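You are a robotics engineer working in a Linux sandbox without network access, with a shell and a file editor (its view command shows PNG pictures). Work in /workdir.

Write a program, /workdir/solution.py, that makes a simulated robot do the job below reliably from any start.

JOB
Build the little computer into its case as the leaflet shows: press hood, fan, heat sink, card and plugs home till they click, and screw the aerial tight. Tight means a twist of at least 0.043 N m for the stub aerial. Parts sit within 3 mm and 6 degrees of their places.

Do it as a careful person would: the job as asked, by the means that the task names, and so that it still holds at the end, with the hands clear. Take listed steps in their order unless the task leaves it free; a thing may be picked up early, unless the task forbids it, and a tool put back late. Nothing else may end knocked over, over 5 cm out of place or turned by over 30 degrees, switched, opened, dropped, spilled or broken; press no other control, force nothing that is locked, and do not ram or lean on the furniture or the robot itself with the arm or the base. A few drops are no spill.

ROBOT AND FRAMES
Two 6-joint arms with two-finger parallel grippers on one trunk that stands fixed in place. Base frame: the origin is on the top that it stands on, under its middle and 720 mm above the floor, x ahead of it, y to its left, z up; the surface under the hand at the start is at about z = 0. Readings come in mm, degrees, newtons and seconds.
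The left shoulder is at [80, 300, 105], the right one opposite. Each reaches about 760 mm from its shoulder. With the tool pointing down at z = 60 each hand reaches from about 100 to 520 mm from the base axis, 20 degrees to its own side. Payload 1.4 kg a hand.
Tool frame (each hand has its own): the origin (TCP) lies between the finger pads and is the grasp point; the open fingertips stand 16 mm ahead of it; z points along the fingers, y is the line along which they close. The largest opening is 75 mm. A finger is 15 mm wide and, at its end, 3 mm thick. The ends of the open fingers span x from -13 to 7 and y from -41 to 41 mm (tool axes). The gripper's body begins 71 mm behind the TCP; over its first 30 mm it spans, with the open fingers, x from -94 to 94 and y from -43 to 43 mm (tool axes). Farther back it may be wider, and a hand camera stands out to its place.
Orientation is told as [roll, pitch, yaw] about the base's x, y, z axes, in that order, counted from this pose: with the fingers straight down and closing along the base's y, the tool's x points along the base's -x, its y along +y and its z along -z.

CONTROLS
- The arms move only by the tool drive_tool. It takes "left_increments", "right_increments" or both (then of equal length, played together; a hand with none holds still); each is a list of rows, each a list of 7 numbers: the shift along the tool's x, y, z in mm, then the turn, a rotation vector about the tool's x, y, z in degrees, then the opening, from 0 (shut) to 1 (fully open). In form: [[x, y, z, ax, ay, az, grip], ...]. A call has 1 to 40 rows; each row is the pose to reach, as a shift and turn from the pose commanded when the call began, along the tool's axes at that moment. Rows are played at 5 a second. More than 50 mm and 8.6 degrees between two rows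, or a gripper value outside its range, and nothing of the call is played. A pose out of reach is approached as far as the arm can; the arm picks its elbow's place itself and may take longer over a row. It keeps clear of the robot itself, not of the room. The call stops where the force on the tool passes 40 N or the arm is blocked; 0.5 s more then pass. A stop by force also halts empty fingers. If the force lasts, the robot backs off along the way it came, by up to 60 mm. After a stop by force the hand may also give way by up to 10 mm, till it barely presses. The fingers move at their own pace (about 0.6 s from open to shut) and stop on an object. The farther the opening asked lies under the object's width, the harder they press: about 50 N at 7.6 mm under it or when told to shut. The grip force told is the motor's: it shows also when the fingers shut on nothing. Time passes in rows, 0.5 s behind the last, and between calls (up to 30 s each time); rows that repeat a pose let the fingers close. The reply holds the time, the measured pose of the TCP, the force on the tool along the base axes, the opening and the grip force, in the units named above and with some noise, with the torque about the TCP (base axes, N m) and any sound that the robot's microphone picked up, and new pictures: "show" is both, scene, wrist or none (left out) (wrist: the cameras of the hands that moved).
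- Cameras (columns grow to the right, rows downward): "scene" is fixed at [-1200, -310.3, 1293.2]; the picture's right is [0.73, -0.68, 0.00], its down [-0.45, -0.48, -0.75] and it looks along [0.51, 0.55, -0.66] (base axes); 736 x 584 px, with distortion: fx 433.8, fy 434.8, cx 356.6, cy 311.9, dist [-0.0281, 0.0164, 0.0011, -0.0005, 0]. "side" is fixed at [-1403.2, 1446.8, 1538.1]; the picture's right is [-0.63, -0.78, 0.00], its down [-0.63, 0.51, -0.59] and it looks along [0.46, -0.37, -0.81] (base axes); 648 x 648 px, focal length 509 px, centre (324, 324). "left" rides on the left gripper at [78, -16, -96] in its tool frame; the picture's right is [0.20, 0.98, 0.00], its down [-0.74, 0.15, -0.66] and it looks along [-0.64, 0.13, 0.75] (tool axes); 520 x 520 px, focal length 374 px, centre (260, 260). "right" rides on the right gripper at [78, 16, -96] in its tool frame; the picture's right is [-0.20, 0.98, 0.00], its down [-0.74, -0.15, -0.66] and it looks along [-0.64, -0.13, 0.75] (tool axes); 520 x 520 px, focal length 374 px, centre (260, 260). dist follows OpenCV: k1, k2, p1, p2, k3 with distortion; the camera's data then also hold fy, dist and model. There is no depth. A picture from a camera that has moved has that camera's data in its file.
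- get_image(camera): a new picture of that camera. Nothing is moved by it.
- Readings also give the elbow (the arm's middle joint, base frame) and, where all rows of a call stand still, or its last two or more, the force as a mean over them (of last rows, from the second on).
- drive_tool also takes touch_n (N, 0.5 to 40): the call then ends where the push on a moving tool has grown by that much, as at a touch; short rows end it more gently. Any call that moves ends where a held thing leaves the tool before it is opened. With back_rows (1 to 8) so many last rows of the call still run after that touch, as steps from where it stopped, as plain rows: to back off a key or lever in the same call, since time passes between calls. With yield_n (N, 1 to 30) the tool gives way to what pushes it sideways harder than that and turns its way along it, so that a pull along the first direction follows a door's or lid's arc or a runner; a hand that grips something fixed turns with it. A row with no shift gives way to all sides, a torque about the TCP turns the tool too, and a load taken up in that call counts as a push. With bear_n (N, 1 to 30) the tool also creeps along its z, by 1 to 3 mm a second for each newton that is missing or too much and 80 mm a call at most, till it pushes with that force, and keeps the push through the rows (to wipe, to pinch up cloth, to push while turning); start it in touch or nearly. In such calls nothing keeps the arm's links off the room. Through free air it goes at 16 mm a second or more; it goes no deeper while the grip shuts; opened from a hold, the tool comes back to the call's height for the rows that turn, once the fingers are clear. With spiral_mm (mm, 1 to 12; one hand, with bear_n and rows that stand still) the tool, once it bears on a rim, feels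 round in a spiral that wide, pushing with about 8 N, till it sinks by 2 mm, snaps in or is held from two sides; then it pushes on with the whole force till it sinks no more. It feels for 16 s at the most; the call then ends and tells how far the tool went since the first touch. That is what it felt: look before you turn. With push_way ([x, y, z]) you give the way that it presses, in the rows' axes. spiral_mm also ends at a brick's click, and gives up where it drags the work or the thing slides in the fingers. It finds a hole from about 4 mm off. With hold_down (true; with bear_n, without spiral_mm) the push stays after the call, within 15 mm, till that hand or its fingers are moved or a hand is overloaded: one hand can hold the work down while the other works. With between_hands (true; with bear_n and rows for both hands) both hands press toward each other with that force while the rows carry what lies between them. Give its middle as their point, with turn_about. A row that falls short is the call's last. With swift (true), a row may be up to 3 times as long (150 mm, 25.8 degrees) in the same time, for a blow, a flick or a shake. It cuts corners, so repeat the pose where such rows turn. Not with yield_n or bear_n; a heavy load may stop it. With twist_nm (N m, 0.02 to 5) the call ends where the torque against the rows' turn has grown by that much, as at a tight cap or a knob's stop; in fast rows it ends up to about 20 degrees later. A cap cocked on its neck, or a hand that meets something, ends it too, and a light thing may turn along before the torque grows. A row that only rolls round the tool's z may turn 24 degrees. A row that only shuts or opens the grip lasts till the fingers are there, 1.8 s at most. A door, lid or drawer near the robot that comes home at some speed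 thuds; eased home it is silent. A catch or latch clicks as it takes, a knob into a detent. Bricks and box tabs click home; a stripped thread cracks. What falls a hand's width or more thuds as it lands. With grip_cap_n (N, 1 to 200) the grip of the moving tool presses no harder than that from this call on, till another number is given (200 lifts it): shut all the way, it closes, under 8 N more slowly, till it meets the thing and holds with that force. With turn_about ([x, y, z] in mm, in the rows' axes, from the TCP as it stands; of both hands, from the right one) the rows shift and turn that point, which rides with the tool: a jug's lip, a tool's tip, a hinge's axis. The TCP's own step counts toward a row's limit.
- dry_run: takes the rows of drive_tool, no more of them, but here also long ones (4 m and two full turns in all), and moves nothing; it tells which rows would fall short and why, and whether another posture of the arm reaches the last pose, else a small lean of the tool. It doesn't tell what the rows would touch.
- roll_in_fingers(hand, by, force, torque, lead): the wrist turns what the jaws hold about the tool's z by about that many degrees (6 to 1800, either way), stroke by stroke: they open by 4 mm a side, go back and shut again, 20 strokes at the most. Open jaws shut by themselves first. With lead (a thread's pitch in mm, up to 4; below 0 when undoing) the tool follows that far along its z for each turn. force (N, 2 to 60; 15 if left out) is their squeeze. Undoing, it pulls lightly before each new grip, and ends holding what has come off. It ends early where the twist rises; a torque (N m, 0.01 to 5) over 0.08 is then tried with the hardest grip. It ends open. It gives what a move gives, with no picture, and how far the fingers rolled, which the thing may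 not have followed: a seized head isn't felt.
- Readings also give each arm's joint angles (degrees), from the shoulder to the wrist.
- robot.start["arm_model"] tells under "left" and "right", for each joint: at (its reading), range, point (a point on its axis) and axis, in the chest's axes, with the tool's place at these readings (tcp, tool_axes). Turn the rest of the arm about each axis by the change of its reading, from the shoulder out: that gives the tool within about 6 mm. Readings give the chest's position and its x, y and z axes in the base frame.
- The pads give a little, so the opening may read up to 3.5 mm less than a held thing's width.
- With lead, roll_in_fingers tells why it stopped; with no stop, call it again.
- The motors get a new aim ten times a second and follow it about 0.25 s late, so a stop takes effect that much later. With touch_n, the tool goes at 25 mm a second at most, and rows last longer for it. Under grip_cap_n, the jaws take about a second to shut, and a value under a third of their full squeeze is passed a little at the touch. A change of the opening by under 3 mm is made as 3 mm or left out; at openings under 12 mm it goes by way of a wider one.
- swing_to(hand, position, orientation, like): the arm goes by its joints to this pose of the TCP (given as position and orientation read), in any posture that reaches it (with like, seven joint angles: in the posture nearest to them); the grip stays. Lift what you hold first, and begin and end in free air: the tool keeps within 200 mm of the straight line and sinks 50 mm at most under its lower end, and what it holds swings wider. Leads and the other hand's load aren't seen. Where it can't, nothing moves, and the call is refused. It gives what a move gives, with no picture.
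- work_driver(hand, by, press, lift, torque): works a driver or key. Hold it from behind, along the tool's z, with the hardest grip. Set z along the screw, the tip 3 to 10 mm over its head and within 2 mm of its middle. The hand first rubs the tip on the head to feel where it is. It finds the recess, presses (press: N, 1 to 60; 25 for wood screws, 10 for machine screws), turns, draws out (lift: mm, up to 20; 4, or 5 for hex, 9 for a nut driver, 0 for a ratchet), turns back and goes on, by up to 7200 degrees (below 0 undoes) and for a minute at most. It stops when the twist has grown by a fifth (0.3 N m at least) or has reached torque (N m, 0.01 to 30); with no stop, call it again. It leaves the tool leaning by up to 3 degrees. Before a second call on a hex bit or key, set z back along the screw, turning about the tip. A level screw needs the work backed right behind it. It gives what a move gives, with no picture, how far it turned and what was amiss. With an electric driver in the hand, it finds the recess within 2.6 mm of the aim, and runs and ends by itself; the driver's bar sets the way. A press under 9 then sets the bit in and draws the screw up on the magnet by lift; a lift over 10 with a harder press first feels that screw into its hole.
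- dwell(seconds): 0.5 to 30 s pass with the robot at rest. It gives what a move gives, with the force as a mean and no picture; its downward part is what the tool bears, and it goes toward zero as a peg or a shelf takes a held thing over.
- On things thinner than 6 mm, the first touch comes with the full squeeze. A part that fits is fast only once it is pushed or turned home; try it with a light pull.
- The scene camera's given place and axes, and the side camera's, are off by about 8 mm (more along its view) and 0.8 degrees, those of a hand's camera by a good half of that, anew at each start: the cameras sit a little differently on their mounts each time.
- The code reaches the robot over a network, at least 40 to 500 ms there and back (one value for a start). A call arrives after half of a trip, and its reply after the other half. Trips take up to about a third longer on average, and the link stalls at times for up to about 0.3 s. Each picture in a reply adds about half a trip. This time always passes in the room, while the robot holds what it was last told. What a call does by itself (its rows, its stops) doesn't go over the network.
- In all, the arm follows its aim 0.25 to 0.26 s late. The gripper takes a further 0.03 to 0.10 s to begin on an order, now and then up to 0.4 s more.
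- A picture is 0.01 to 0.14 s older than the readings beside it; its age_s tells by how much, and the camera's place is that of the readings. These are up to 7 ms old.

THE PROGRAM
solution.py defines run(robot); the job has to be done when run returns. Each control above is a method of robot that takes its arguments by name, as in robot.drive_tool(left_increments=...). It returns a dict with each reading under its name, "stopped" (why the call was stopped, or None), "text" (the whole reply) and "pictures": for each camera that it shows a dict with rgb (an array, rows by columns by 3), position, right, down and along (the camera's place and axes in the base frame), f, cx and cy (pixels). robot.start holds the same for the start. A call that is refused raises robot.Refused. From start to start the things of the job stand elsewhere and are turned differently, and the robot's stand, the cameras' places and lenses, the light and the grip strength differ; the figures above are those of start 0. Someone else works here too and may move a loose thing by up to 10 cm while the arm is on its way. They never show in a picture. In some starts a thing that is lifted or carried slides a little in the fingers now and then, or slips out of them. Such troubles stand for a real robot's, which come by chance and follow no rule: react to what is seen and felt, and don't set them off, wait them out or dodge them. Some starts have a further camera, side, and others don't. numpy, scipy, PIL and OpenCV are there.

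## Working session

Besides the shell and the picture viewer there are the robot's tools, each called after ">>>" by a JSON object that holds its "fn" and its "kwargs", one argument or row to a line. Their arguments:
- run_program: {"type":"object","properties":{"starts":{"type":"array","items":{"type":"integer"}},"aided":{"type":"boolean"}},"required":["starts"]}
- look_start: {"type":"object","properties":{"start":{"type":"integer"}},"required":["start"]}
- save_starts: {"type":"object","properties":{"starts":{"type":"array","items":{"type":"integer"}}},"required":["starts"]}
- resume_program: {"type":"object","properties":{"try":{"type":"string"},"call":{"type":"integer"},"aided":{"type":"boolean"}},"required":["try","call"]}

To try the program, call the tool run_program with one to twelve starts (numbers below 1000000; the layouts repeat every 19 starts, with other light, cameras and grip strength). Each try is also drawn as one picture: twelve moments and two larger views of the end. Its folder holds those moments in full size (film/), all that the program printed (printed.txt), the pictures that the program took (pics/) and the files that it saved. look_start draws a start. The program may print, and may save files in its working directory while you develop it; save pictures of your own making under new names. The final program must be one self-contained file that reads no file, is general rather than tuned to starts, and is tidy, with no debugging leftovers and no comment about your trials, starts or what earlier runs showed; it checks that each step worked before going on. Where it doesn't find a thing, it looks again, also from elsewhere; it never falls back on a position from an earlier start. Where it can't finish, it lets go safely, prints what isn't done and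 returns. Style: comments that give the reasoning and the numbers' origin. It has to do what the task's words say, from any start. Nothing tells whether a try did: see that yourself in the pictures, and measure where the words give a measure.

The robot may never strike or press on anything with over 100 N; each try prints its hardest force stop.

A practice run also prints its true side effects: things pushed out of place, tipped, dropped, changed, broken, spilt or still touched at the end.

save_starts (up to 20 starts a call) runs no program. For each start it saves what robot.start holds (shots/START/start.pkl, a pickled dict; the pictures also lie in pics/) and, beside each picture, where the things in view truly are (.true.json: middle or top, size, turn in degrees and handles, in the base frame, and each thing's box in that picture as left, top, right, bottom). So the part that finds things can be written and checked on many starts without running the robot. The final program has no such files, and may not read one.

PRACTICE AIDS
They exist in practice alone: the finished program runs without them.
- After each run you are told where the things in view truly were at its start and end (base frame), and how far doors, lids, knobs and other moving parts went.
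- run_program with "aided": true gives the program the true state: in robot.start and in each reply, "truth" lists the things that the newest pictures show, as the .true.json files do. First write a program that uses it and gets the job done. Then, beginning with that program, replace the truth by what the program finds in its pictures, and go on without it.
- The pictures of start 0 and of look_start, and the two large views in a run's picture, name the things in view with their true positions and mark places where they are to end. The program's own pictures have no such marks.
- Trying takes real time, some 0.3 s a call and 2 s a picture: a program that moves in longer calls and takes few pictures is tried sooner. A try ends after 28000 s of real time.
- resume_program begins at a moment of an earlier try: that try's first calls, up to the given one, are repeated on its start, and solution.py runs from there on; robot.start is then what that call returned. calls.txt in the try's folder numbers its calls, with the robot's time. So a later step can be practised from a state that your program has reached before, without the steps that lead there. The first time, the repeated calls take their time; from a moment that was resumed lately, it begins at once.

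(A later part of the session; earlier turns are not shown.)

>>> {"fn": "run_program", "kwargs": {
  "starts": [2,4,6,9,13,15],
  "aided": true
}}

```text
start 2: the program crashed; ended at 40 s after 15 calls; force stops 1, the hardest at 41 N; side effects: pc board is still touched; picture: runs/008_start2/film.png
truly, at the start (base frame, mm): case base middle [305.0, 17.0, 12.0], turned -1.0 degrees; computer board middle [170.0, 184.0, 9.0], turned -71.0 degrees; heat sink middle [117.0, 58.0, 9.0], turned -34.0 degrees; servo card middle [350.0, -176.0, 13.0], turned 155.0 degrees; case hood middle [450.0, 308.0, 22.0], turned 88.0 degrees; cooling fan middle [216.0, -222.0, 8.0], turned -62.0 degrees; stub aerial middle [255.0, -139.0, 58.0], turned -85.0 degrees; trackball receiver middle [215.0, -141.0, 37.0], turned -85.0 degrees; memory stick middle [210.0, -85.0, 41.0], turned -85.0 degrees; trackball ball middle [347.0, -312.0, 25.0], turned -2.0 degrees; small dish middle [347.0, -312.0, 11.0], turned -104.0 degrees; small dish middle [232.0, 395.0, 11.0], turned -90.0 degrees; wrist rest middle [307.0, 480.0, 12.0], turned 0.0 degrees; plug holder middle [233.0, -111.0, 11.0], turned -85.0 degrees; key cap middle [347.0, 570.0, 8.0], turned -90.0 degrees; leaflet middle [589.0, 7.0, 118.0], turned -96.0 degrees
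truly, at the end (base frame, mm): case base middle [305.0, 17.0, 12.0], turned -1.0 degrees; computer board middle [170.0, 184.0, 9.0], turned -71.0 degrees; heat sink middle [117.0, 58.0, 9.0], turned -34.0 degrees; servo card middle [350.0, -176.0, 13.0], turned 155.0 degrees; case hood middle [450.0, 308.0, 22.0], turned 88.0 degrees; cooling fan middle [216.0, -222.0, 8.0], turned -62.0 degrees; stub aerial middle [255.0, -139.0, 58.0], turned -85.0 degrees; trackball receiver middle [215.0, -141.0, 37.0], turned -85.0 degrees; memory stick middle [210.0, -85.0, 41.0], turned -85.0 degrees; trackball ball middle [347.0, -312.0, 25.0], turned -2.0 degrees; small dish middle [347.0, -312.0, 11.0], turned -104.0 degrees; small dish middle [232.0, 395.0, 11.0], turned -90.0 degrees; plug holder middle [233.0, -111.0, 11.0], turned -85.0 degrees; wrist rest middle [307.0, 480.0, 12.0], turned 0.0 degrees; leaflet middle [589.0, 7.0, 118.0], turned -96.0 degrees; switch board middle [222.0, 595.0, 7.0], turned -90.0 degrees
 -0.06  0.11 -0.03 -0.02 -0.08] own [-0.05 -0.03  0.02 -0.01 -0.01 -0.06] 0.17s 
   see 9 card 0.00 px 0 innov None own [0. 0. 0. 0. 0. 0.] 0.01s FAIL
STATE 10 survey t 26.5 cpu 2.7
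9 0.20318266799999973 [('left', 25.7, np.float64(15.0)), ('right', 16, np.float64(14.2)), ('left', 16, np.float64(11.8)), ('right', 16, np.float64(11.7)), ('left', 16, np.float64(9.8)), ('left', 25.7, np.float64(7.8))]
   see 11 board 0.77 px 1999 innov [ 1.41 -1.1   0.31 -0.84 -0.56 -0.37] own [ 0.02 -0.    0.02 -0.03 -0.04 -0.01] 0.07s 
   see 12 board 0.71 px 2557 innov [-0.22 -0.65 -0.78  0.   -0.1   0.23] own [-0.    0.   -0.01 -0.    0.    0.  ] 0.37s 
   see 13 board 0.71 px 2539 innov [-0.82 -1.05 -1.72 -0.28  0.37  0.14] own [-0.01  0.   -0.02 -0.    0.01  0.  ] 0.27s 
   see 14 board 0.71 px 2538 innov [-2.25 -0.9  -2.24 -0.24  0.52  0.06] own [-0.01 -0.   -0.01 -0.    0.01  0.  ] 0.33s 
   [15 drive_tool t=39.4] stopped in row 6 (left hand): the force on the tool passed its limit at 41 N (the readings are from after the stop); the commanded pose is now the measured one ['stops so far: 1, the hardest at 41 N', 'stopped in row 6 (left hand): the force on the tool passed its limit at 41 N (the readings are from after the stop); the commanded pose is now the measured one']
Traceback (most recent call last):
  File "solution.py", line 23, in run
    job.pick(part,plan); print('opening',arm.opening,arm.reply[side+'_finger_force'],diff(inv(plan.grasp),B.local[part.name])); save(job,'picked')
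    ~~~~~~~~^^^^^^^^^^^
  File "/workdir/dev/main.py", line 976, in pick
    self.land(side, goal, show="wrist")
    ~~~~~~~~~^^^^^^^^^^^^^^^^^^^^^^^^^^
  File "/workdir/dev/main.py", line 904, in land
    self.play(side, stops + [run_up], np.clip(arm.landing(joints), arm.limits[0] + 2, arm.limits[1] - 2)[1:], **options)
    ~~~~~~~~~^^^^^^^^^^^^^^^^^^^^^^^^^^^^^^^^^^^^^^^^^^^^^^^^^^^^^^^^^^^^^^^^^^^^^^^^^^^^^^^^^^^^^^^^^^^^^^^^^^^^^^^^^^^
  File "/workdir/dev/main.py", line 886, in play
    raise Trouble(f"the {side} arm was stopped: {arm.reply['stopped'] or 'out of reach'}")
main.Trouble: the left arm was stopped: stopped in row 6 (left hand): the force on the tool passed its limit at 41 N (the readings are from after the stop); the commanded pose is now the measured one

start 4: the program crashed; ended at 37 s after 14 calls; force stops 0; side effects: pc board is still touched; picture: runs/008_start4/film.png
truly, at the start (base frame, mm): case base middle [152.0, -57.0, 12.0], turned 107.0 degrees; computer board middle [205.0, 189.0, 9.0], turned 73.0 degrees; heat sink middle [318.0, 150.0, 9.0], turned -54.0 degrees; servo card middle [314.0, 73.0, 13.0], turned 52.0 degrees; case hood middle [390.0, 264.0, 22.0], turned 69.0 degrees; cooling fan middle [335.0, -31.0, 8.0], turned 18.0 degrees; stub aerial middle [325.0, -169.0, 58.0], turned -96.0 degrees; trackball receiver middle [285.0, -162.0, 37.0], turned -96.0 degrees; memory stick middle [291.0, -107.0, 41.0], turned -96.0 degrees; trackball ball middle [337.0, -336.0, 25.0], turned -6.0 degrees; small dish middle [337.0, -336.0, 11.0], turned -108.0 degrees; wrist rest middle [307.0, 380.0, 12.0], turned 0.0 degrees; small dish middle [232.0, 295.0, 11.0], turned -90.0 degrees; key cap middle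 [347.0, 470.0, 8.0], turned -90.0 degrees; leaflet middle [548.0, -141.0, 118.0], turned -79.0 degrees; plug holder middle [308.0, -137.0, 11.0], turned -96.0 degrees
truly, at the end (base frame, mm): case base middle [152.0, -57.0, 12.0], turned 107.0 degrees; computer board middle [204.0, 188.0, 9.0], turned 73.0 degrees; heat sink middle [318.0, 150.0, 9.0], turned -54.0 degrees; servo card middle [314.0, 73.0, 13.0], turned 52.0 degrees; case hood middle [390.0, 264.0, 22.0], turned 69.0 degrees; cooling fan middle [335.0, -31.0, 8.0], turned 18.0 degrees; stub aerial middle [325.0, -169.0, 58.0], turned -96.0 degrees; trackball receiver middle [285.0, -162.0, 37.0], turned -96.0 degrees; memory stick middle [291.0, -107.0, 41.0], turned -96.0 degrees; small dish middle [232.0, 295.0, 11.0], turned -90.0 degrees; trackball ball middle [337.0, -336.0, 25.0], turned -6.0 degrees; small dish middle [337.0, -336.0, 11.0], turned -108.0 degrees; wrist rest middle [307.0, 380.0, 12.0], turned 0.0 degrees; plug holder middle [308.0, -137.0, 11.0], turned -96.0 degrees; key switch middle [287.0, 485.0, 11.0], turned -90.0 degrees; switch board middle [222.0, 495.0, 7.0], turned -90.0 degrees
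  -0.01  0.01 -0.03] 0.02s 
   see 9 base 0.61 px 534 innov [ 3.29 -4.32  6.3  -1.15 -1.05  0.32] own [ 0.03 -0.01  0.04 -0.02 -0.02  0.02] 0.17s 
   see 9 board 0.53 px 917 innov [-0.84 -0.   -6.44 -0.18  1.07 -0.13] own [-0.27 -0.02 -0.14 -0.01 -0.01 -0.08] 0.15s 
   see 9 holder 0.00 px 0 innov None own [0. 0. 0. 0. 0. 0.] 0.02s FAIL
   see 9 fan 0.77 px 297 innov [-0.12 -0.45  0.49 -0.06 -0.12 -0.09] own [ 0.02 -0.15 -0.01 -0.01 -0.01 -0.05] 0.02s 
   see 9 heat sink 0.34 px 779 innov [-0.47 -0.68 -0.18 -0.01  0.05  0.33] own [0. 0. 0. 0. 0. 0.] 0.09s FAIL
   see 9 card 0.45 px 272 innov [ 0.05  0.22 -0.05  0.01  0.01 -0.03] own [ 0.02  0.1   0.01  0.01 -0.   -0.05] 0.05s 
STATE 10 survey t 27.8 cpu 3.1
8 0.1940861439999999 [('left', 16, np.float64(16.0)), ('left', 25.7, np.float64(15.0)), ('left', 25.7, np.float64(10.2)), ('left', 16, np.float64(9.7)), ('left', 25.7, np.float64(6.1)), ('right', 25.7, np.float64(6.0))]
   see 11 board 0.72 px 1970 innov [-1.16 -4.8   2.33 -0.74  0.15 -0.3 ] own [ 0.02 -0.06  0.03 -0.02  0.01 -0.03] 0.25s 
   see 12 board 0.75 px 2608 innov [-0.91 -1.47  0.44 -0.42  0.14 -0.09] own [-0.   -0.01  0.   -0.01  0.01 -0.01] 0.07s 
   see 13 board 0.74 px 2644 innov [-0.04 -0.15 -0.24 -0.01 -0.04  0.  ] own [-0.  0. -0.  0.  0.  0.] 0.31s 
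   see 14 board 0.78 px 2601 innov [-0.88 -0.17 -0.12 -0.09  0.16 -0.1 ] own [-0.55 -0.18 -0.12 -0.12  0.21 -0.05] 0.07s 
opening 15.2 51.0 [ 0.13 -0.39  0.27 -0.15  0.26 -0.12]
STATE 14 picked t 36.8 cpu 4.2
Traceback (most recent call last):
  File "solution.py", line 24, in run
    job.over(side,job.seat_of(part,plan.turn)@plan.grasp,100,show='wrist')
    ~~~~~~~~^^^^^^^^^^^^^^^^^^^^^^^^^^^^^^^^^^^^^^^^^^^^^^^^^^^^^^^^^^^^^^
  File "/workdir/dev/main.py", line 962, in over
    self.travel(side, self.climb(side, self.reach(side, goal), height)[-1], **options)
    ~~~~~~~~~~~^^^^^^^^^^^^^^^^^^^^^^^^^^^^^^^^^^^^^^^^^^^^^^^^^^^^^^^^^^^^^^^^^^^^^^^
  File "/workdir/dev/main.py", line 896, in travel
    self.play(side, self.route(side, arm.joints, joints)[1:], [joints], **options)
                    ~~~~~~~~~~^^^^^^^^^^^^^^^^^^^^^^^^^^
  File "/workdir/dev/main.py", line 879, in route
    raise Trouble(f"no free way for the {side} arm")
main.Trouble: no free way for the left arm

start 6: the program ran to its end; ended at 57 s after 22 calls; force stops 0; side effects: none; picture: runs/008_start6/film.png
truly, at the start (base frame, mm): case base middle [288.0, 92.0, 12.0], turned 6.0 degrees; computer board middle [195.0, 214.0, 9.0], turned 19.0 degrees; heat sink middle [150.0, 33.0, 9.0], turned 28.0 degrees; servo card middle [319.0, -56.0, 13.0], turned -3.0 degrees; case hood middle [366.0, 329.0, 22.0], turned -88.0 degrees; cooling fan middle [102.0, -128.0, 8.0], turned 94.0 degrees; stub aerial middle [275.0, -198.0, 58.0], turned -102.0 degrees; trackball receiver middle [236.0, -188.0, 37.0], turned -102.0 degrees; memory stick middle [248.0, -133.0, 41.0], turned -102.0 degrees; trackball ball middle [392.0, -305.0, 25.0], turned 26.0 degrees; small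 dish middle [392.0, -305.0, 11.0], turned -76.0 degrees; wrist rest middle [307.0, 430.0, 12.0], turned 0.0 degrees; small dish middle [232.0, 345.0, 11.0], turned -90.0 degrees; plug holder middle [261.0, -165.0, 11.0], turned -102.0 degrees; key cap middle [347.0, 520.0, 8.0], turned -90.0 degrees; leaflet middle [548.0, 52.0, 118.0], turned -90.0 degrees
truly, at the end (base frame, mm): case base middle [288.0, 92.0, 12.0], turned 6.0 degrees; computer board middle [288.0, 89.0, 32.0], turned 5.0 degrees; heat sink middle [150.0, 33.0, 9.0], turned 28.0 degrees; servo card middle [319.0, -56.0, 13.0], turned -3.0 degrees; case hood middle [366.0, 329.0, 22.0], turned -88.0 degrees; cooling fan middle [102.0, -128.0, 8.0], turned 94.0 degrees; stub aerial middle [275.0, -198.0, 58.0], turned -102.0 degrees; trackball receiver middle [236.0, -188.0, 37.0], turned -102.0 degrees; memory stick middle [248.0, -133.0, 41.0], turned -102.0 degrees; trackball ball middle [392.0, -305.0, 25.0], turned 26.0 degrees; small dish middle [392.0, -305.0, 11.0], turned -76.0 degrees; leaflet middle [548.0, 52.0, 118.0], turned -90.0 degrees; plug holder middle [261.0, -165.0, 11.0], turned -102.0 degrees; small dish middle [232.0, 345.0, 11.0], turned -90.0 degrees; wrist rest middle [307.0, 430.0, 12.0], turned 0.0 degrees; key cap middle [347.0, 520.0, 8.0], turned -90.0 degrees
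opening 15.0 52.0 [-0.33 -1.96  0.45 -1.02 -0.1   0.5 ]
STATE 13 picked t 35.0 cpu 3.9
   see 14 base 0.70 px 1139 innov [ 0.1  -1.73  0.47  0.02 -0.1   0.06] own [ 0.03 -0.03  0.03  0.05  0.01  0.  ] 0.26s 
   see 14 board 0.63 px 2381 innov [ 0.39  0.1   0.14  0.11  0.03 -0.04] own [ 0.16  0.07  0.07  0.08  0.   -0.03] 0.19s 
  line up board [ 0.57 -1.02 61.03 -1.61 -0.79  1.13] []
   see 15 base 0.75 px 1532 innov [-0.79 -0.14  1.05 -0.01 -0.11  0.11] own [ 0.01 -0.    0.02 -0.   -0.01  0.  ] 0.25s 
   see 15 board 0.57 px 2381 innov [ 0.29  0.19  0.29 -0.09 -0.03  0.03] own [ 0.09  0.09  0.12 -0.03 -0.04  0.01] 0.18s 
  line up board [ 1.49  2.61 -1.15 -0.02 -0.58  0.14] []
   see 16 base 0.71 px 1516 innov [ 0.25  0.22  0.39  0.06  0.09 -0.  ] own [-0.   -0.01  0.    0.01  0.01  0.  ] 0.26s 
   see 16 board 0.55 px 2381 innov [ 0.22  0.13  0.21 -0.06 -0.04  0.01] own [ 0.05  0.05  0.07 -0.02 -0.03  0.01] 0.20s 
  line up board [ 1.77 -0.13  1.56 -0.09 -0.23 -0.24] []
   see 17 base 0.72 px 1614 innov [-0.08  0.24 -0.05  0.04  0.04 -0.02] own [-0. -0.  0.  0.  0. -0.] 0.25s 
   see 17 board 0.57 px 2382 innov [ 0.17  0.1   0.13 -0.02 -0.02 -0.01] own [ 0.03  0.03  0.04 -0.   -0.02  0.  ] 0.18s 
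  line up board [-1.07  0.69 -0.78  0.08  0.09  0.18] []
   see 18 base 0.73 px 1601 innov [-0.04 -0.02  0.06 -0.01  0.02  0.03] own [-0.  0.  0.  0.  0.  0.] 0.23s 
   see 18 board 0.57 px 2382 innov [ 0.14  0.07  0.09 -0.01 -0.01 -0.03] own [ 0.03  0.02  0.02  0.   -0.01 -0.  ] 0.18s 
  line up board [-0.75  1.04 -0.93 -0.12 -0.11  0.17] []
   see 19 base 0.71 px 1568 innov [ 0.1  -0.02  0.2   0.02  0.06 -0.04] own [-0. -0.  0.  0.  0. -0.] 0.28s 
   see 19 board 0.57 px 2382 innov [ 0.12  0.07  0.08 -0.03 -0.02 -0.02] own [ 0.02  0.02  0.02 -0.01 -0.01 -0.  ] 0.19s 
  line up board [-0.05 -0.26 -0.29  0.06 -0.03 -0.11] []
STATE 19 lined t 50.9 cpu 6.8
   see 20 base 0.69 px 1533 innov [ 0.   -0.37 -0.35 -0.05  0.11 -0.  ] own [-0. -0. -0.  0.  0.  0.] 0.25s 
   see 20 board 0.56 px 2385 innov [ 0.11  0.07  0.08 -0.04 -0.02 -0.03] own [ 0.02  0.01  0.02 -0.01 -0.01 -0.  ] 0.17s 
seat error [ 0.72 -2.22  7.77 -0.3  -0.38 -0.09] [1.4, -0.9, 7.1]
   see 22 base 0.72 px 1410 innov [-0.88  1.49  2.26  0.17  0.12  0.1 ] own [-0.    0.    0.02 -0.01 -0.    0.  ] 0.22s 
   see 22 board 0.62 px 2341 innov [ 0.13 -0.5   0.03  0.02 -0.01 -0.04] own [ 0.04 -0.16  0.   -0.01 -0.   -0.02] 0.16s 
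seat error [ 0.84 -1.43  8.38 -0.22 -0.4  -0.02]
STATE 22 board t 57.0 cpu 7.7

start 9: the program ran to its end; ended at 49 s after 20 calls; force stops 0; side effects: none; picture: runs/008_start9/film.png
truly, at the start (base frame, mm): case base middle [180.0, 9.0, 12.0], turned -42.0 degrees; computer board middle [172.0, 179.0, 9.0], turned 79.0 degrees; heat sink middle [52.0, 65.0, 9.0], turned 24.0 degrees; case hood middle [296.0, 217.0, 22.0], turned -4.0 degrees; cooling fan middle [20.0, -105.0, 8.0], turned 93.0 degrees; stub aerial middle [247.0, -190.0, 58.0], turned -82.0 degrees; trackball receiver middle [207.0, -193.0, 37.0], turned -82.0 degrees; memory stick middle [199.0, -138.0, 41.0], turned -82.0 degrees; leaflet middle [481.0, -100.0, 118.0], turned -90.0 degrees; wrist rest middle [257.0, 430.0, 12.0], turned 0.0 degrees; trackball ball middle [194.0, -348.0, 25.0], turned 26.0 degrees; small dish middle [194.0, -348.0, 11.0], turned -76.0 degrees; small dish middle [182.0, 345.0, 11.0], turned -90.0 degrees; plug holder middle [223.0, -163.0, 11.0], turned -82.0 degrees; key cap middle [297.0, 520.0, 8.0], turned -90.0 degrees; resin ball middle [377.0, 585.0, 33.0], turned -90.0 degrees
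truly, at the end (base frame, mm): case base middle [180.0, 9.0, 12.0], turned -42.0 degrees; computer board middle [180.0, 10.0, 25.0], turned -41.0 degrees; heat sink middle [52.0, 65.0, 9.0], turned 24.0 degrees; servo card middle [252.0, -247.0, 13.0], turned -63.0 degrees; case hood middle [296.0, 217.0, 22.0], turned -4.0 degrees; cooling fan middle [20.0, -105.0, 8.0], turned 93.0 degrees; stub aerial middle [247.0, -190.0, 58.0], turned -82.0 degrees; trackball receiver middle [207.0, -193.0, 37.0], turned -82.0 degrees; memory stick middle [199.0, -138.0, 41.0], turned -82.0 degrees; trackball ball middle [194.0, -348.0, 25.0], turned 26.0 degrees; plug holder middle [223.0, -163.0, 11.0], turned -82.0 degrees; small dish middle [194.0, -348.0, 11.0], turned -76.0 degrees; leaflet middle [481.0, -100.0, 118.0], turned -90.0 degrees; small dish middle [182.0, 345.0, 11.0], turned -90.0 degrees
.03  0.05 -0.01 -0.    0.01 -0.19] 0.02s 
   see 9 heat sink 0.56 px 621 innov [-0.22 -0.07 -0.16 -0.02 -0.04  0.1 ] own [-0.1  -0.02 -0.05 -0.    0.    0.09] 0.14s 
   see 9 card 0.00 px 0 innov None own [0. 0. 0. 0. 0. 0.] 0.01s FAIL
STATE 10 survey t 26.1 cpu 2.7
4 0.14295557500000022 [('left', 16, np.float64(16.0)), ('left', 16, np.float64(6.6)), ('left', 16, np.float64(6.4)), ('right', 25.7, np.float64(2.2))]
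   see 11 board 0.71 px 1900 innov [ 0.4  -0.59 -0.15 -0.02 -0.14 -0.12] own [ 0.   -0.01 -0.01  0.01 -0.01 -0.01] 0.23s 
   see 12 board 0.78 px 2619 innov [ 0.2   0.74 -0.   -0.   -0.03 -0.06] own [-0. -0.  0.  0. -0. -0.] 0.07s 
   see 13 board 0.77 px 2589 innov [-0.12  0.    0.13  0.02  0.01 -0.14] own [-0. -0. -0. -0. -0. -0.] 0.07s 
   see 14 board 0.77 px 2566 innov [-0.53 -0.09 -0.08  0.06  0.06 -0.14] own [-0.32 -0.09 -0.07  0.04  0.11 -0.1 ] 0.08s 
opening 15.2 59.0 [ 0.1  -0.37  0.8  -0.08 -0.02 -0.2 ]
STATE 14 picked t 33.8 cpu 3.5
   see 15 base 0.78 px 1034 innov [-0.07 -0.67  0.41  0.07 -0.02 -0.27] own [ 0.    0.    0.    0.01  0.   -0.01] 0.09s 
   see 15 board 0.57 px 2566 innov [-0.2  -0.01 -0.04  0.07  0.06 -0.06] own [-0.08 -0.01 -0.03  0.04  0.04 -0.03] 0.20s 
  line up board [-0.7  -0.41 59.99 -0.42 -0.33  0.5 ] []
   see 16 base 0.85 px 1315 innov [-0.4  -0.24  0.62  0.22 -0.03  0.02] own [0.   0.   0.   0.   0.01 0.  ] 0.09s 
   see 16 board 0.56 px 2568 innov [-0.11  0.06  0.04 -0.03 -0.02  0.04] own [-0.03  0.02  0.02 -0.01 -0.01  0.02] 0.20s 
  line up board [ 2.61  1.72  1.41 -0.21 -0.6   0.04] []
   see 17 base 0.84 px 1350 innov [-0.09  0.19 -0.24  0.07  0.04  0.02] own [-0.  0. -0.  0.  0.  0.] 0.07s 
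   see 17 board 0.57 px 2568 innov [-0.08  0.04  0.04 -0.05 -0.02  0.01] own [-0.02  0.01  0.01 -0.02 -0.01  0.01] 0.20s 
  line up board [-0.42 -0.05  1.38  0.04 -0.54 -0.07] []
STATE 17 lined t 43.9 cpu 4.6
   see 18 base 0.82 px 1329 innov [-0.05  0.04 -0.31  0.1   0.02  0.01] own [-0.  0. -0.  0.  0.  0.] 0.07s 
   see 18 board 0.57 px 2569 innov [-0.07  0.05  0.07 -0.02  0.01  0.03] own [-0.01  0.01  0.02 -0.01 -0.    0.01] 0.21s 
seat error [ 1.17 -1.58  7.36 -0.5  -0.48  0.34] [0.7, -0.5, 6.8]
   see 20 base 0.79 px 1574 innov [-1.16  1.35  1.91  0.04  0.19  0.18] own [-0.66  0.94  0.08  0.    0.03  0.19] 0.25s 
   see 20 board 0.63 px 2382 innov [-0.23 -0.42 -0.57 -0.18 -0.08 -0.05] own [-0.08 -0.16 -0.19 -0.05 -0.01 -0.02] 0.17s 
seat error [-0.13  0.64  0.87  0.01  0.08  0.43]
STATE 20 board t 49.3 cpu 5.4

start 13: the program ran to its end; ended at 68 s after 24 calls; force stops 0; side effects: none; picture: runs/008_start13/film.png
truly, at the start (base frame, mm): case base middle [260.0, 138.0, 12.0], turned -93.0 degrees; computer board middle [104.0, 124.0, 9.0], turned 127.0 degrees; heat sink middle [89.0, -3.0, 9.0], turned -131.0 degrees; servo card middle [146.0, 258.0, 13.0], turned -12.0 degrees; case hood middle [408.0, 375.0, 22.0], turned 112.0 degrees; cooling fan middle [294.0, -1.0, 8.0], turned -7.0 degrees; stub aerial middle [235.0, -94.0, 58.0], turned -88.0 degrees; trackball receiver middle [195.0, -94.0, 37.0], turned -88.0 degrees; memory stick middle [193.0, -38.0, 41.0], turned -88.0 degrees; trackball ball middle [317.0, -227.0, 25.0], turned 45.0 degrees; small dish middle [317.0, -227.0, 11.0], turned -57.0 degrees; leaflet middle [473.0, 64.0, 118.0], turned -89.0 degrees; small dish middle [182.0, 445.0, 11.0], turned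 -90.0 degrees; wrist rest middle [257.0, 530.0, 12.0], turned 0.0 degrees; plug holder middle [214.0, -65.0, 11.0], turned -88.0 degrees; key cap middle [297.0, 620.0, 8.0], turned -90.0 degrees
truly, at the end (base frame, mm): case base middle [260.0, 138.0, 12.0], turned -93.0 degrees; computer board middle [263.0, 137.0, 32.0], turned -93.0 degrees; heat sink middle [89.0, -3.0, 9.0], turned -131.0 degrees; servo card middle [146.0, 258.0, 13.0], turned -12.0 degrees; case hood middle [408.0, 375.0, 22.0], turned 112.0 degrees; cooling fan middle [294.0, -1.0, 8.0], turned -7.0 degrees; stub aerial middle [235.0, -94.0, 58.0], turned -88.0 degrees; trackball receiver middle [195.0, -94.0, 37.0], turned -88.0 degrees; memory stick middle [193.0, -38.0, 41.0], turned -88.0 degrees; trackball ball middle [317.0, -227.0, 25.0], turned 45.0 degrees; plug holder middle [214.0, -65.0, 11.0], turned -88.0 degrees; small dish middle [317.0, -227.0, 11.0], turned -57.0 degrees; leaflet middle [473.0, 64.0, 118.0], turned -89.0 degrees; small dish middle [182.0, 445.0, 11.0], turned -90.0 degrees; wrist rest middle [257.0, 530.0, 12.0], turned 0.0 degrees
0.03] 0.19s 
opening 15.1 59.7 [-0.46 -0.01  0.23  0.17 -0.08  0.1 ]
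STATE 14 picked t 40.6 cpu 4.2
   see 15 base 0.76 px 1690 innov [ 0.16  2.56 -0.37  0.15  0.08  0.32] own [-0.01  0.04 -0.01 -0.03  0.02  0.01] 0.06s 
   see 15 board 0.78 px 1867 innov [ 0.54  0.12 -0.   -0.02  0.15  0.14] own [ 0.2   0.06 -0.02 -0.01  0.06  0.07] 0.04s 
  line up board [ 1.39 -1.63 60.23  0.7  -1.06 -0.86] []
   see 16 base 0.67 px 1975 innov [ 0.23 -0.25  0.06 -0.29 -0.03 -0.39] own [ 0.01  0.01  0.01 -0.02  0.   -0.02] 0.26s 
   see 16 board 0.75 px 1878 innov [ 0.32  0.02 -0.05  0.02  0.07  0.04] own [ 0.09  0.   -0.02  0.01  0.02  0.02] 0.17s 
  line up board [ 2.07  0.69  0.32  0.6  -0.33  0.12] []
   see 17 base 0.68 px 1961 innov [ 0.03 -0.06  0.13 -0.12 -0.06 -0.11] own [ 0.  0.  0. -0. -0. -0.] 0.30s 
   see 17 board 0.74 px 1878 innov [ 0.23  0.   -0.03  0.    0.04  0.05] own [ 0.05 -0.   -0.01  0.    0.01  0.02] 0.17s 
  line up board [ 1.    0.03 -0.19  0.07 -0.17  0.18] []
   see 18 base 0.68 px 1982 innov [-0.08  0.14 -0.12 -0.05  0.01 -0.13] own [ 0.  0. -0. -0. -0. -0.] 0.32s 
   see 18 board 0.74 px 1878 innov [ 0.19  0.   -0.04  0.01  0.03  0.02] own [ 0.03 -0.   -0.01  0.    0.01  0.01] 0.19s 
  line up board [-0.77 -0.09 -0.39 -0.    0.03 -0.26] []
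   see 19 base 0.68 px 1955 innov [ 0.09 -0.06  0.17 -0.    0.01 -0.07] own [ 0. -0.  0. -0.  0. -0.] 0.35s 
   see 19 board 0.73 px 1878 innov [ 0.15  0.01 -0.05 -0.01  0.01  0.03] own [ 0.02  0.   -0.01 -0.    0.01  0.01] 0.19s 
  line up board [ 0.44 -0.68 -0.24 -0.12  0.03  0.27] []
   see 20 base 0.68 px 1999 innov [ 0.02  0.04 -0.13 -0.   -0.02 -0.02] own [-0.  0. -0. -0. -0. -0.] 0.31s 
   see 20 board 0.75 px 1878 innov [ 0.14  0.01 -0.03  0.01  0.01  0.03] own [ 0.02 -0.   -0.    0.    0.    0.01] 0.20s 
  line up board [ 0.54  0.57  0.55  0.19 -0.15 -0.22] []
STATE 21 lined t 62.6 cpu 7.2
   see 22 base 0.66 px 2046 innov [ 0.23 -0.14 -0.13 -0.15 -0.01 -0.03] own [ 0.  0. -0. -0. -0. -0.] 0.26s 
   see 22 board 0.74 px 1881 innov [ 0.11  0.   -0.02  0.02  0.01  0.01] own [ 0.01 -0.   -0.    0.    0.    0.  ] 0.17s 
seat error [ 0.15  3.28  7.99  0.65 -0.44 -0.2 ] [2.0, 0.4, 9.2]
   see 24 base 0.68 px 2003 innov [-0.87 -0.56  4.68  0.03 -0.06 -0.03] own [ 0.01 -0.04  0.05  0.02 -0.01  0.01] 0.27s 
   see 24 board 0.68 px 2085 innov [ 0.48  0.5   2.26 -0.02 -0.05 -0.14] own [ 0.17  0.13  0.68  0.01 -0.04 -0.04] 0.18s 
seat error [-0.18  3.12  6.35  0.69 -0.19  0.06]
STATE 24 board t 67.9 cpu 8.1

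start 15: the program ran to its end; ended at 67 s after 24 calls; force stops 0; side effects: none; picture: runs/008_start15/film.png
truly, at the start (base frame, mm): case base middle [338.0, -267.0, 12.0], turned -100.0 degrees; computer board middle [94.0, -101.0, 9.0], turned -136.0 degrees; heat sink middle [345.0, -384.0, 9.0], turned 60.0 degrees; servo card middle [341.0, -448.0, 13.0], turned 144.0 degrees; case hood middle [349.0, -32.0, 22.0], turned -69.0 degrees; cooling fan middle [210.0, -206.0, 8.0], turned -173.0 degrees; stub aerial middle [279.0, -473.0, 58.0], turned -91.0 degrees; trackball receiver middle [239.0, -470.0, 37.0], turned -91.0 degrees; memory stick middle [241.0, -414.0, 41.0], turned -91.0 degrees; resin ball middle [427.0, 335.0, 33.0], turned -90.0 degrees; trackball ball middle [149.0, -539.0, 25.0], turned 2.0 degrees; small dish middle [149.0, -539.0, 11.0], turned -100.0 degrees; ball rest middle [427.0, 335.0, 6.0], turned -90.0 degrees; key cap middle [347.0, 270.0, 8.0], turned -90.0 degrees; key cap middle [347.0, 335.0, 8.0], turned -90.0 degrees; wrist rest middle [307.0, 180.0, 12.0], turned 0.0 degrees
truly, at the end (base frame, mm): case base middle [338.0, -267.0, 12.0], turned -100.0 degrees; computer board middle [342.0, -267.0, 32.0], turned -100.0 degrees; heat sink middle [345.0, -384.0, 9.0], turned 60.0 degrees; servo card middle [341.0, -448.0, 13.0], turned 144.0 degrees; case hood middle [349.0, -32.0, 22.0], turned -69.0 degrees; cooling fan middle [210.0, -206.0, 8.0], turned -173.0 degrees; stub aerial middle [279.0, -473.0, 58.0], turned -91.0 degrees; memory stick middle [241.0, -414.0, 41.0], turned -91.0 degrees; switch board middle [222.0, 295.0, 7.0], turned -90.0 degrees; plug holder middle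 [260.0, -442.0, 11.0], turned -91.0 degrees; key cap middle [347.0, 335.0, 8.0], turned -90.0 degrees; key cap middle [347.0, 270.0, 8.0], turned -90.0 degrees; trackball base middle [311.0, 480.0, 36.0], turned -90.0 degrees; resin ball middle [427.0, 335.0, 33.0], turned -90.0 degrees; ball rest middle [427.0, 335.0, 6.0], turned -90.0 degrees; wrist rest middle [307.0, 180.0, 12.0], turned 0.0 degrees
  0. -0.  0.] 0.07s 
   see 14 board 0.78 px 1686 innov [-0.04  0.02 -0.27  0.05  0.   -0.04] own [ 0.  0. -0. -0.  0.  0.] 0.08s 
   see 16 board 0.77 px 1489 innov [-0.18  1.21  0.04  0.29 -0.04  0.46] own [-0.13  0.75  0.05  0.36 -0.09  0.31] 0.10s 
opening 24.6 52.8 [ 0.09 -1.08 -4.31 -0.24 -0.28  0.48]
STATE 16 picked t 44.9 cpu 3.1
   see 17 base 0.67 px 1448 innov [ 0.38  0.57  2.59  1.35 -0.1   0.05] own [ 0.55 -3.51  0.04  0.04  0.02  0.17] 0.31s 
   see 17 board 0.79 px 1490 innov [ 0.09  0.51  0.05 -0.11 -0.09  0.14] own [ 0.06  0.18  0.02 -0.05 -0.05  0.07] 0.05s 
  line up board [ 0.9   0.71 40.19 -0.67 -0.46 -0.35] []
   see 18 base 0.62 px 1413 innov [-0.67  0.51  0.66 -0.39 -0.33  0.37] own [-0.73  0.94  0.03 -0.02 -0.01  0.15] 0.23s 
   see 18 board 0.73 px 1496 innov [ 0.02  0.34 -0.01 -0.04  0.01  0.07] own [ 0.01  0.09 -0.01 -0.01  0.    0.02] 0.17s 
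  line up board [ 1.22  0.08 -1.65  0.82 -0.07 -0.17] []
   see 19 base 0.62 px 1464 innov [ 0.08  0.22 -0.23 -0.17 -0.11 -0.06] own [-0.08  0.26  0.   -0.   -0.   -0.02] 0.25s 
   see 19 board 0.73 px 1496 innov [ 0.03  0.25  0.01 -0.04  0.01  0.06] own [ 0.01  0.05  0.   -0.01  0.    0.02] 0.15s 
  line up board [-0.33  0.6  -1.15  0.13  0.15  0.3 ] []
   see 20 base 0.62 px 1410 innov [-0.13 -0.13  0.24 -0.17 -0.07 -0.04] own [-0.08  0.19  0.01 -0.01 -0.   -0.02] 0.23s 
   see 20 board 0.74 px 1496 innov [ 0.01  0.2  -0.01 -0.03  0.01  0.03] own [ 0.    0.04 -0.01 -0.01  0.    0.  ] 0.16s 
  line up board [ 1.12 -0.77 -0.79  0.03 -0.11 -0.09] []
   see 21 base 0.63 px 1445 innov [ 0.01  0.02  0.12 -0.08 -0.05  0.01] own [-0.01  0.1   0.   -0.   -0.    0.  ] 0.27s 
   see 21 board 0.74 px 1496 innov [ 0.01  0.16  0.01 -0.03  0.02  0.02] own [ 0.    0.03 -0.   -0.01  0.    0.  ] 0.16s 
  line up board [ 0.24  0.42  0.7   0.08  0.01 -0.09] []
STATE 21 lined t 60.7 cpu 5.3
   see 22 base 0.62 px 1538 innov [ 0.08 -0.12 -0.48 -0.13 -0.03  0.03] own [-0.06  0.1  -0.01  0.   -0.    0.01] 0.25s 
   see 22 board 0.73 px 1496 innov [ 0.02  0.15  0.   -0.02 -0.01  0.01] own [ 0.    0.02 -0.   -0.   -0.   -0.  ] 0.15s 
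seat error [-1.06  3.4   7.84  1.16 -0.13 -0.02] [1.7, 1.3, 9.9]
   see 24 base 0.62 px 1489 innov [ 0.74 -0.68  1.73 -0.02  0.14 -0.12] own [ 0.47 -0.57  0.03  0.    0.02 -0.07] 0.24s 
   see 24 board 0.76 px 1544 innov [-0.45  2.17  6.26 -0.24  0.12 -0.05] own [-0.43  2.11  6.19 -0.25  0.12 -0.05] 0.14s 
seat error [-0.46  3.53  8.21  0.52 -0.32 -0.15]
STATE 24 board t 66.8 cpu 6.2
```

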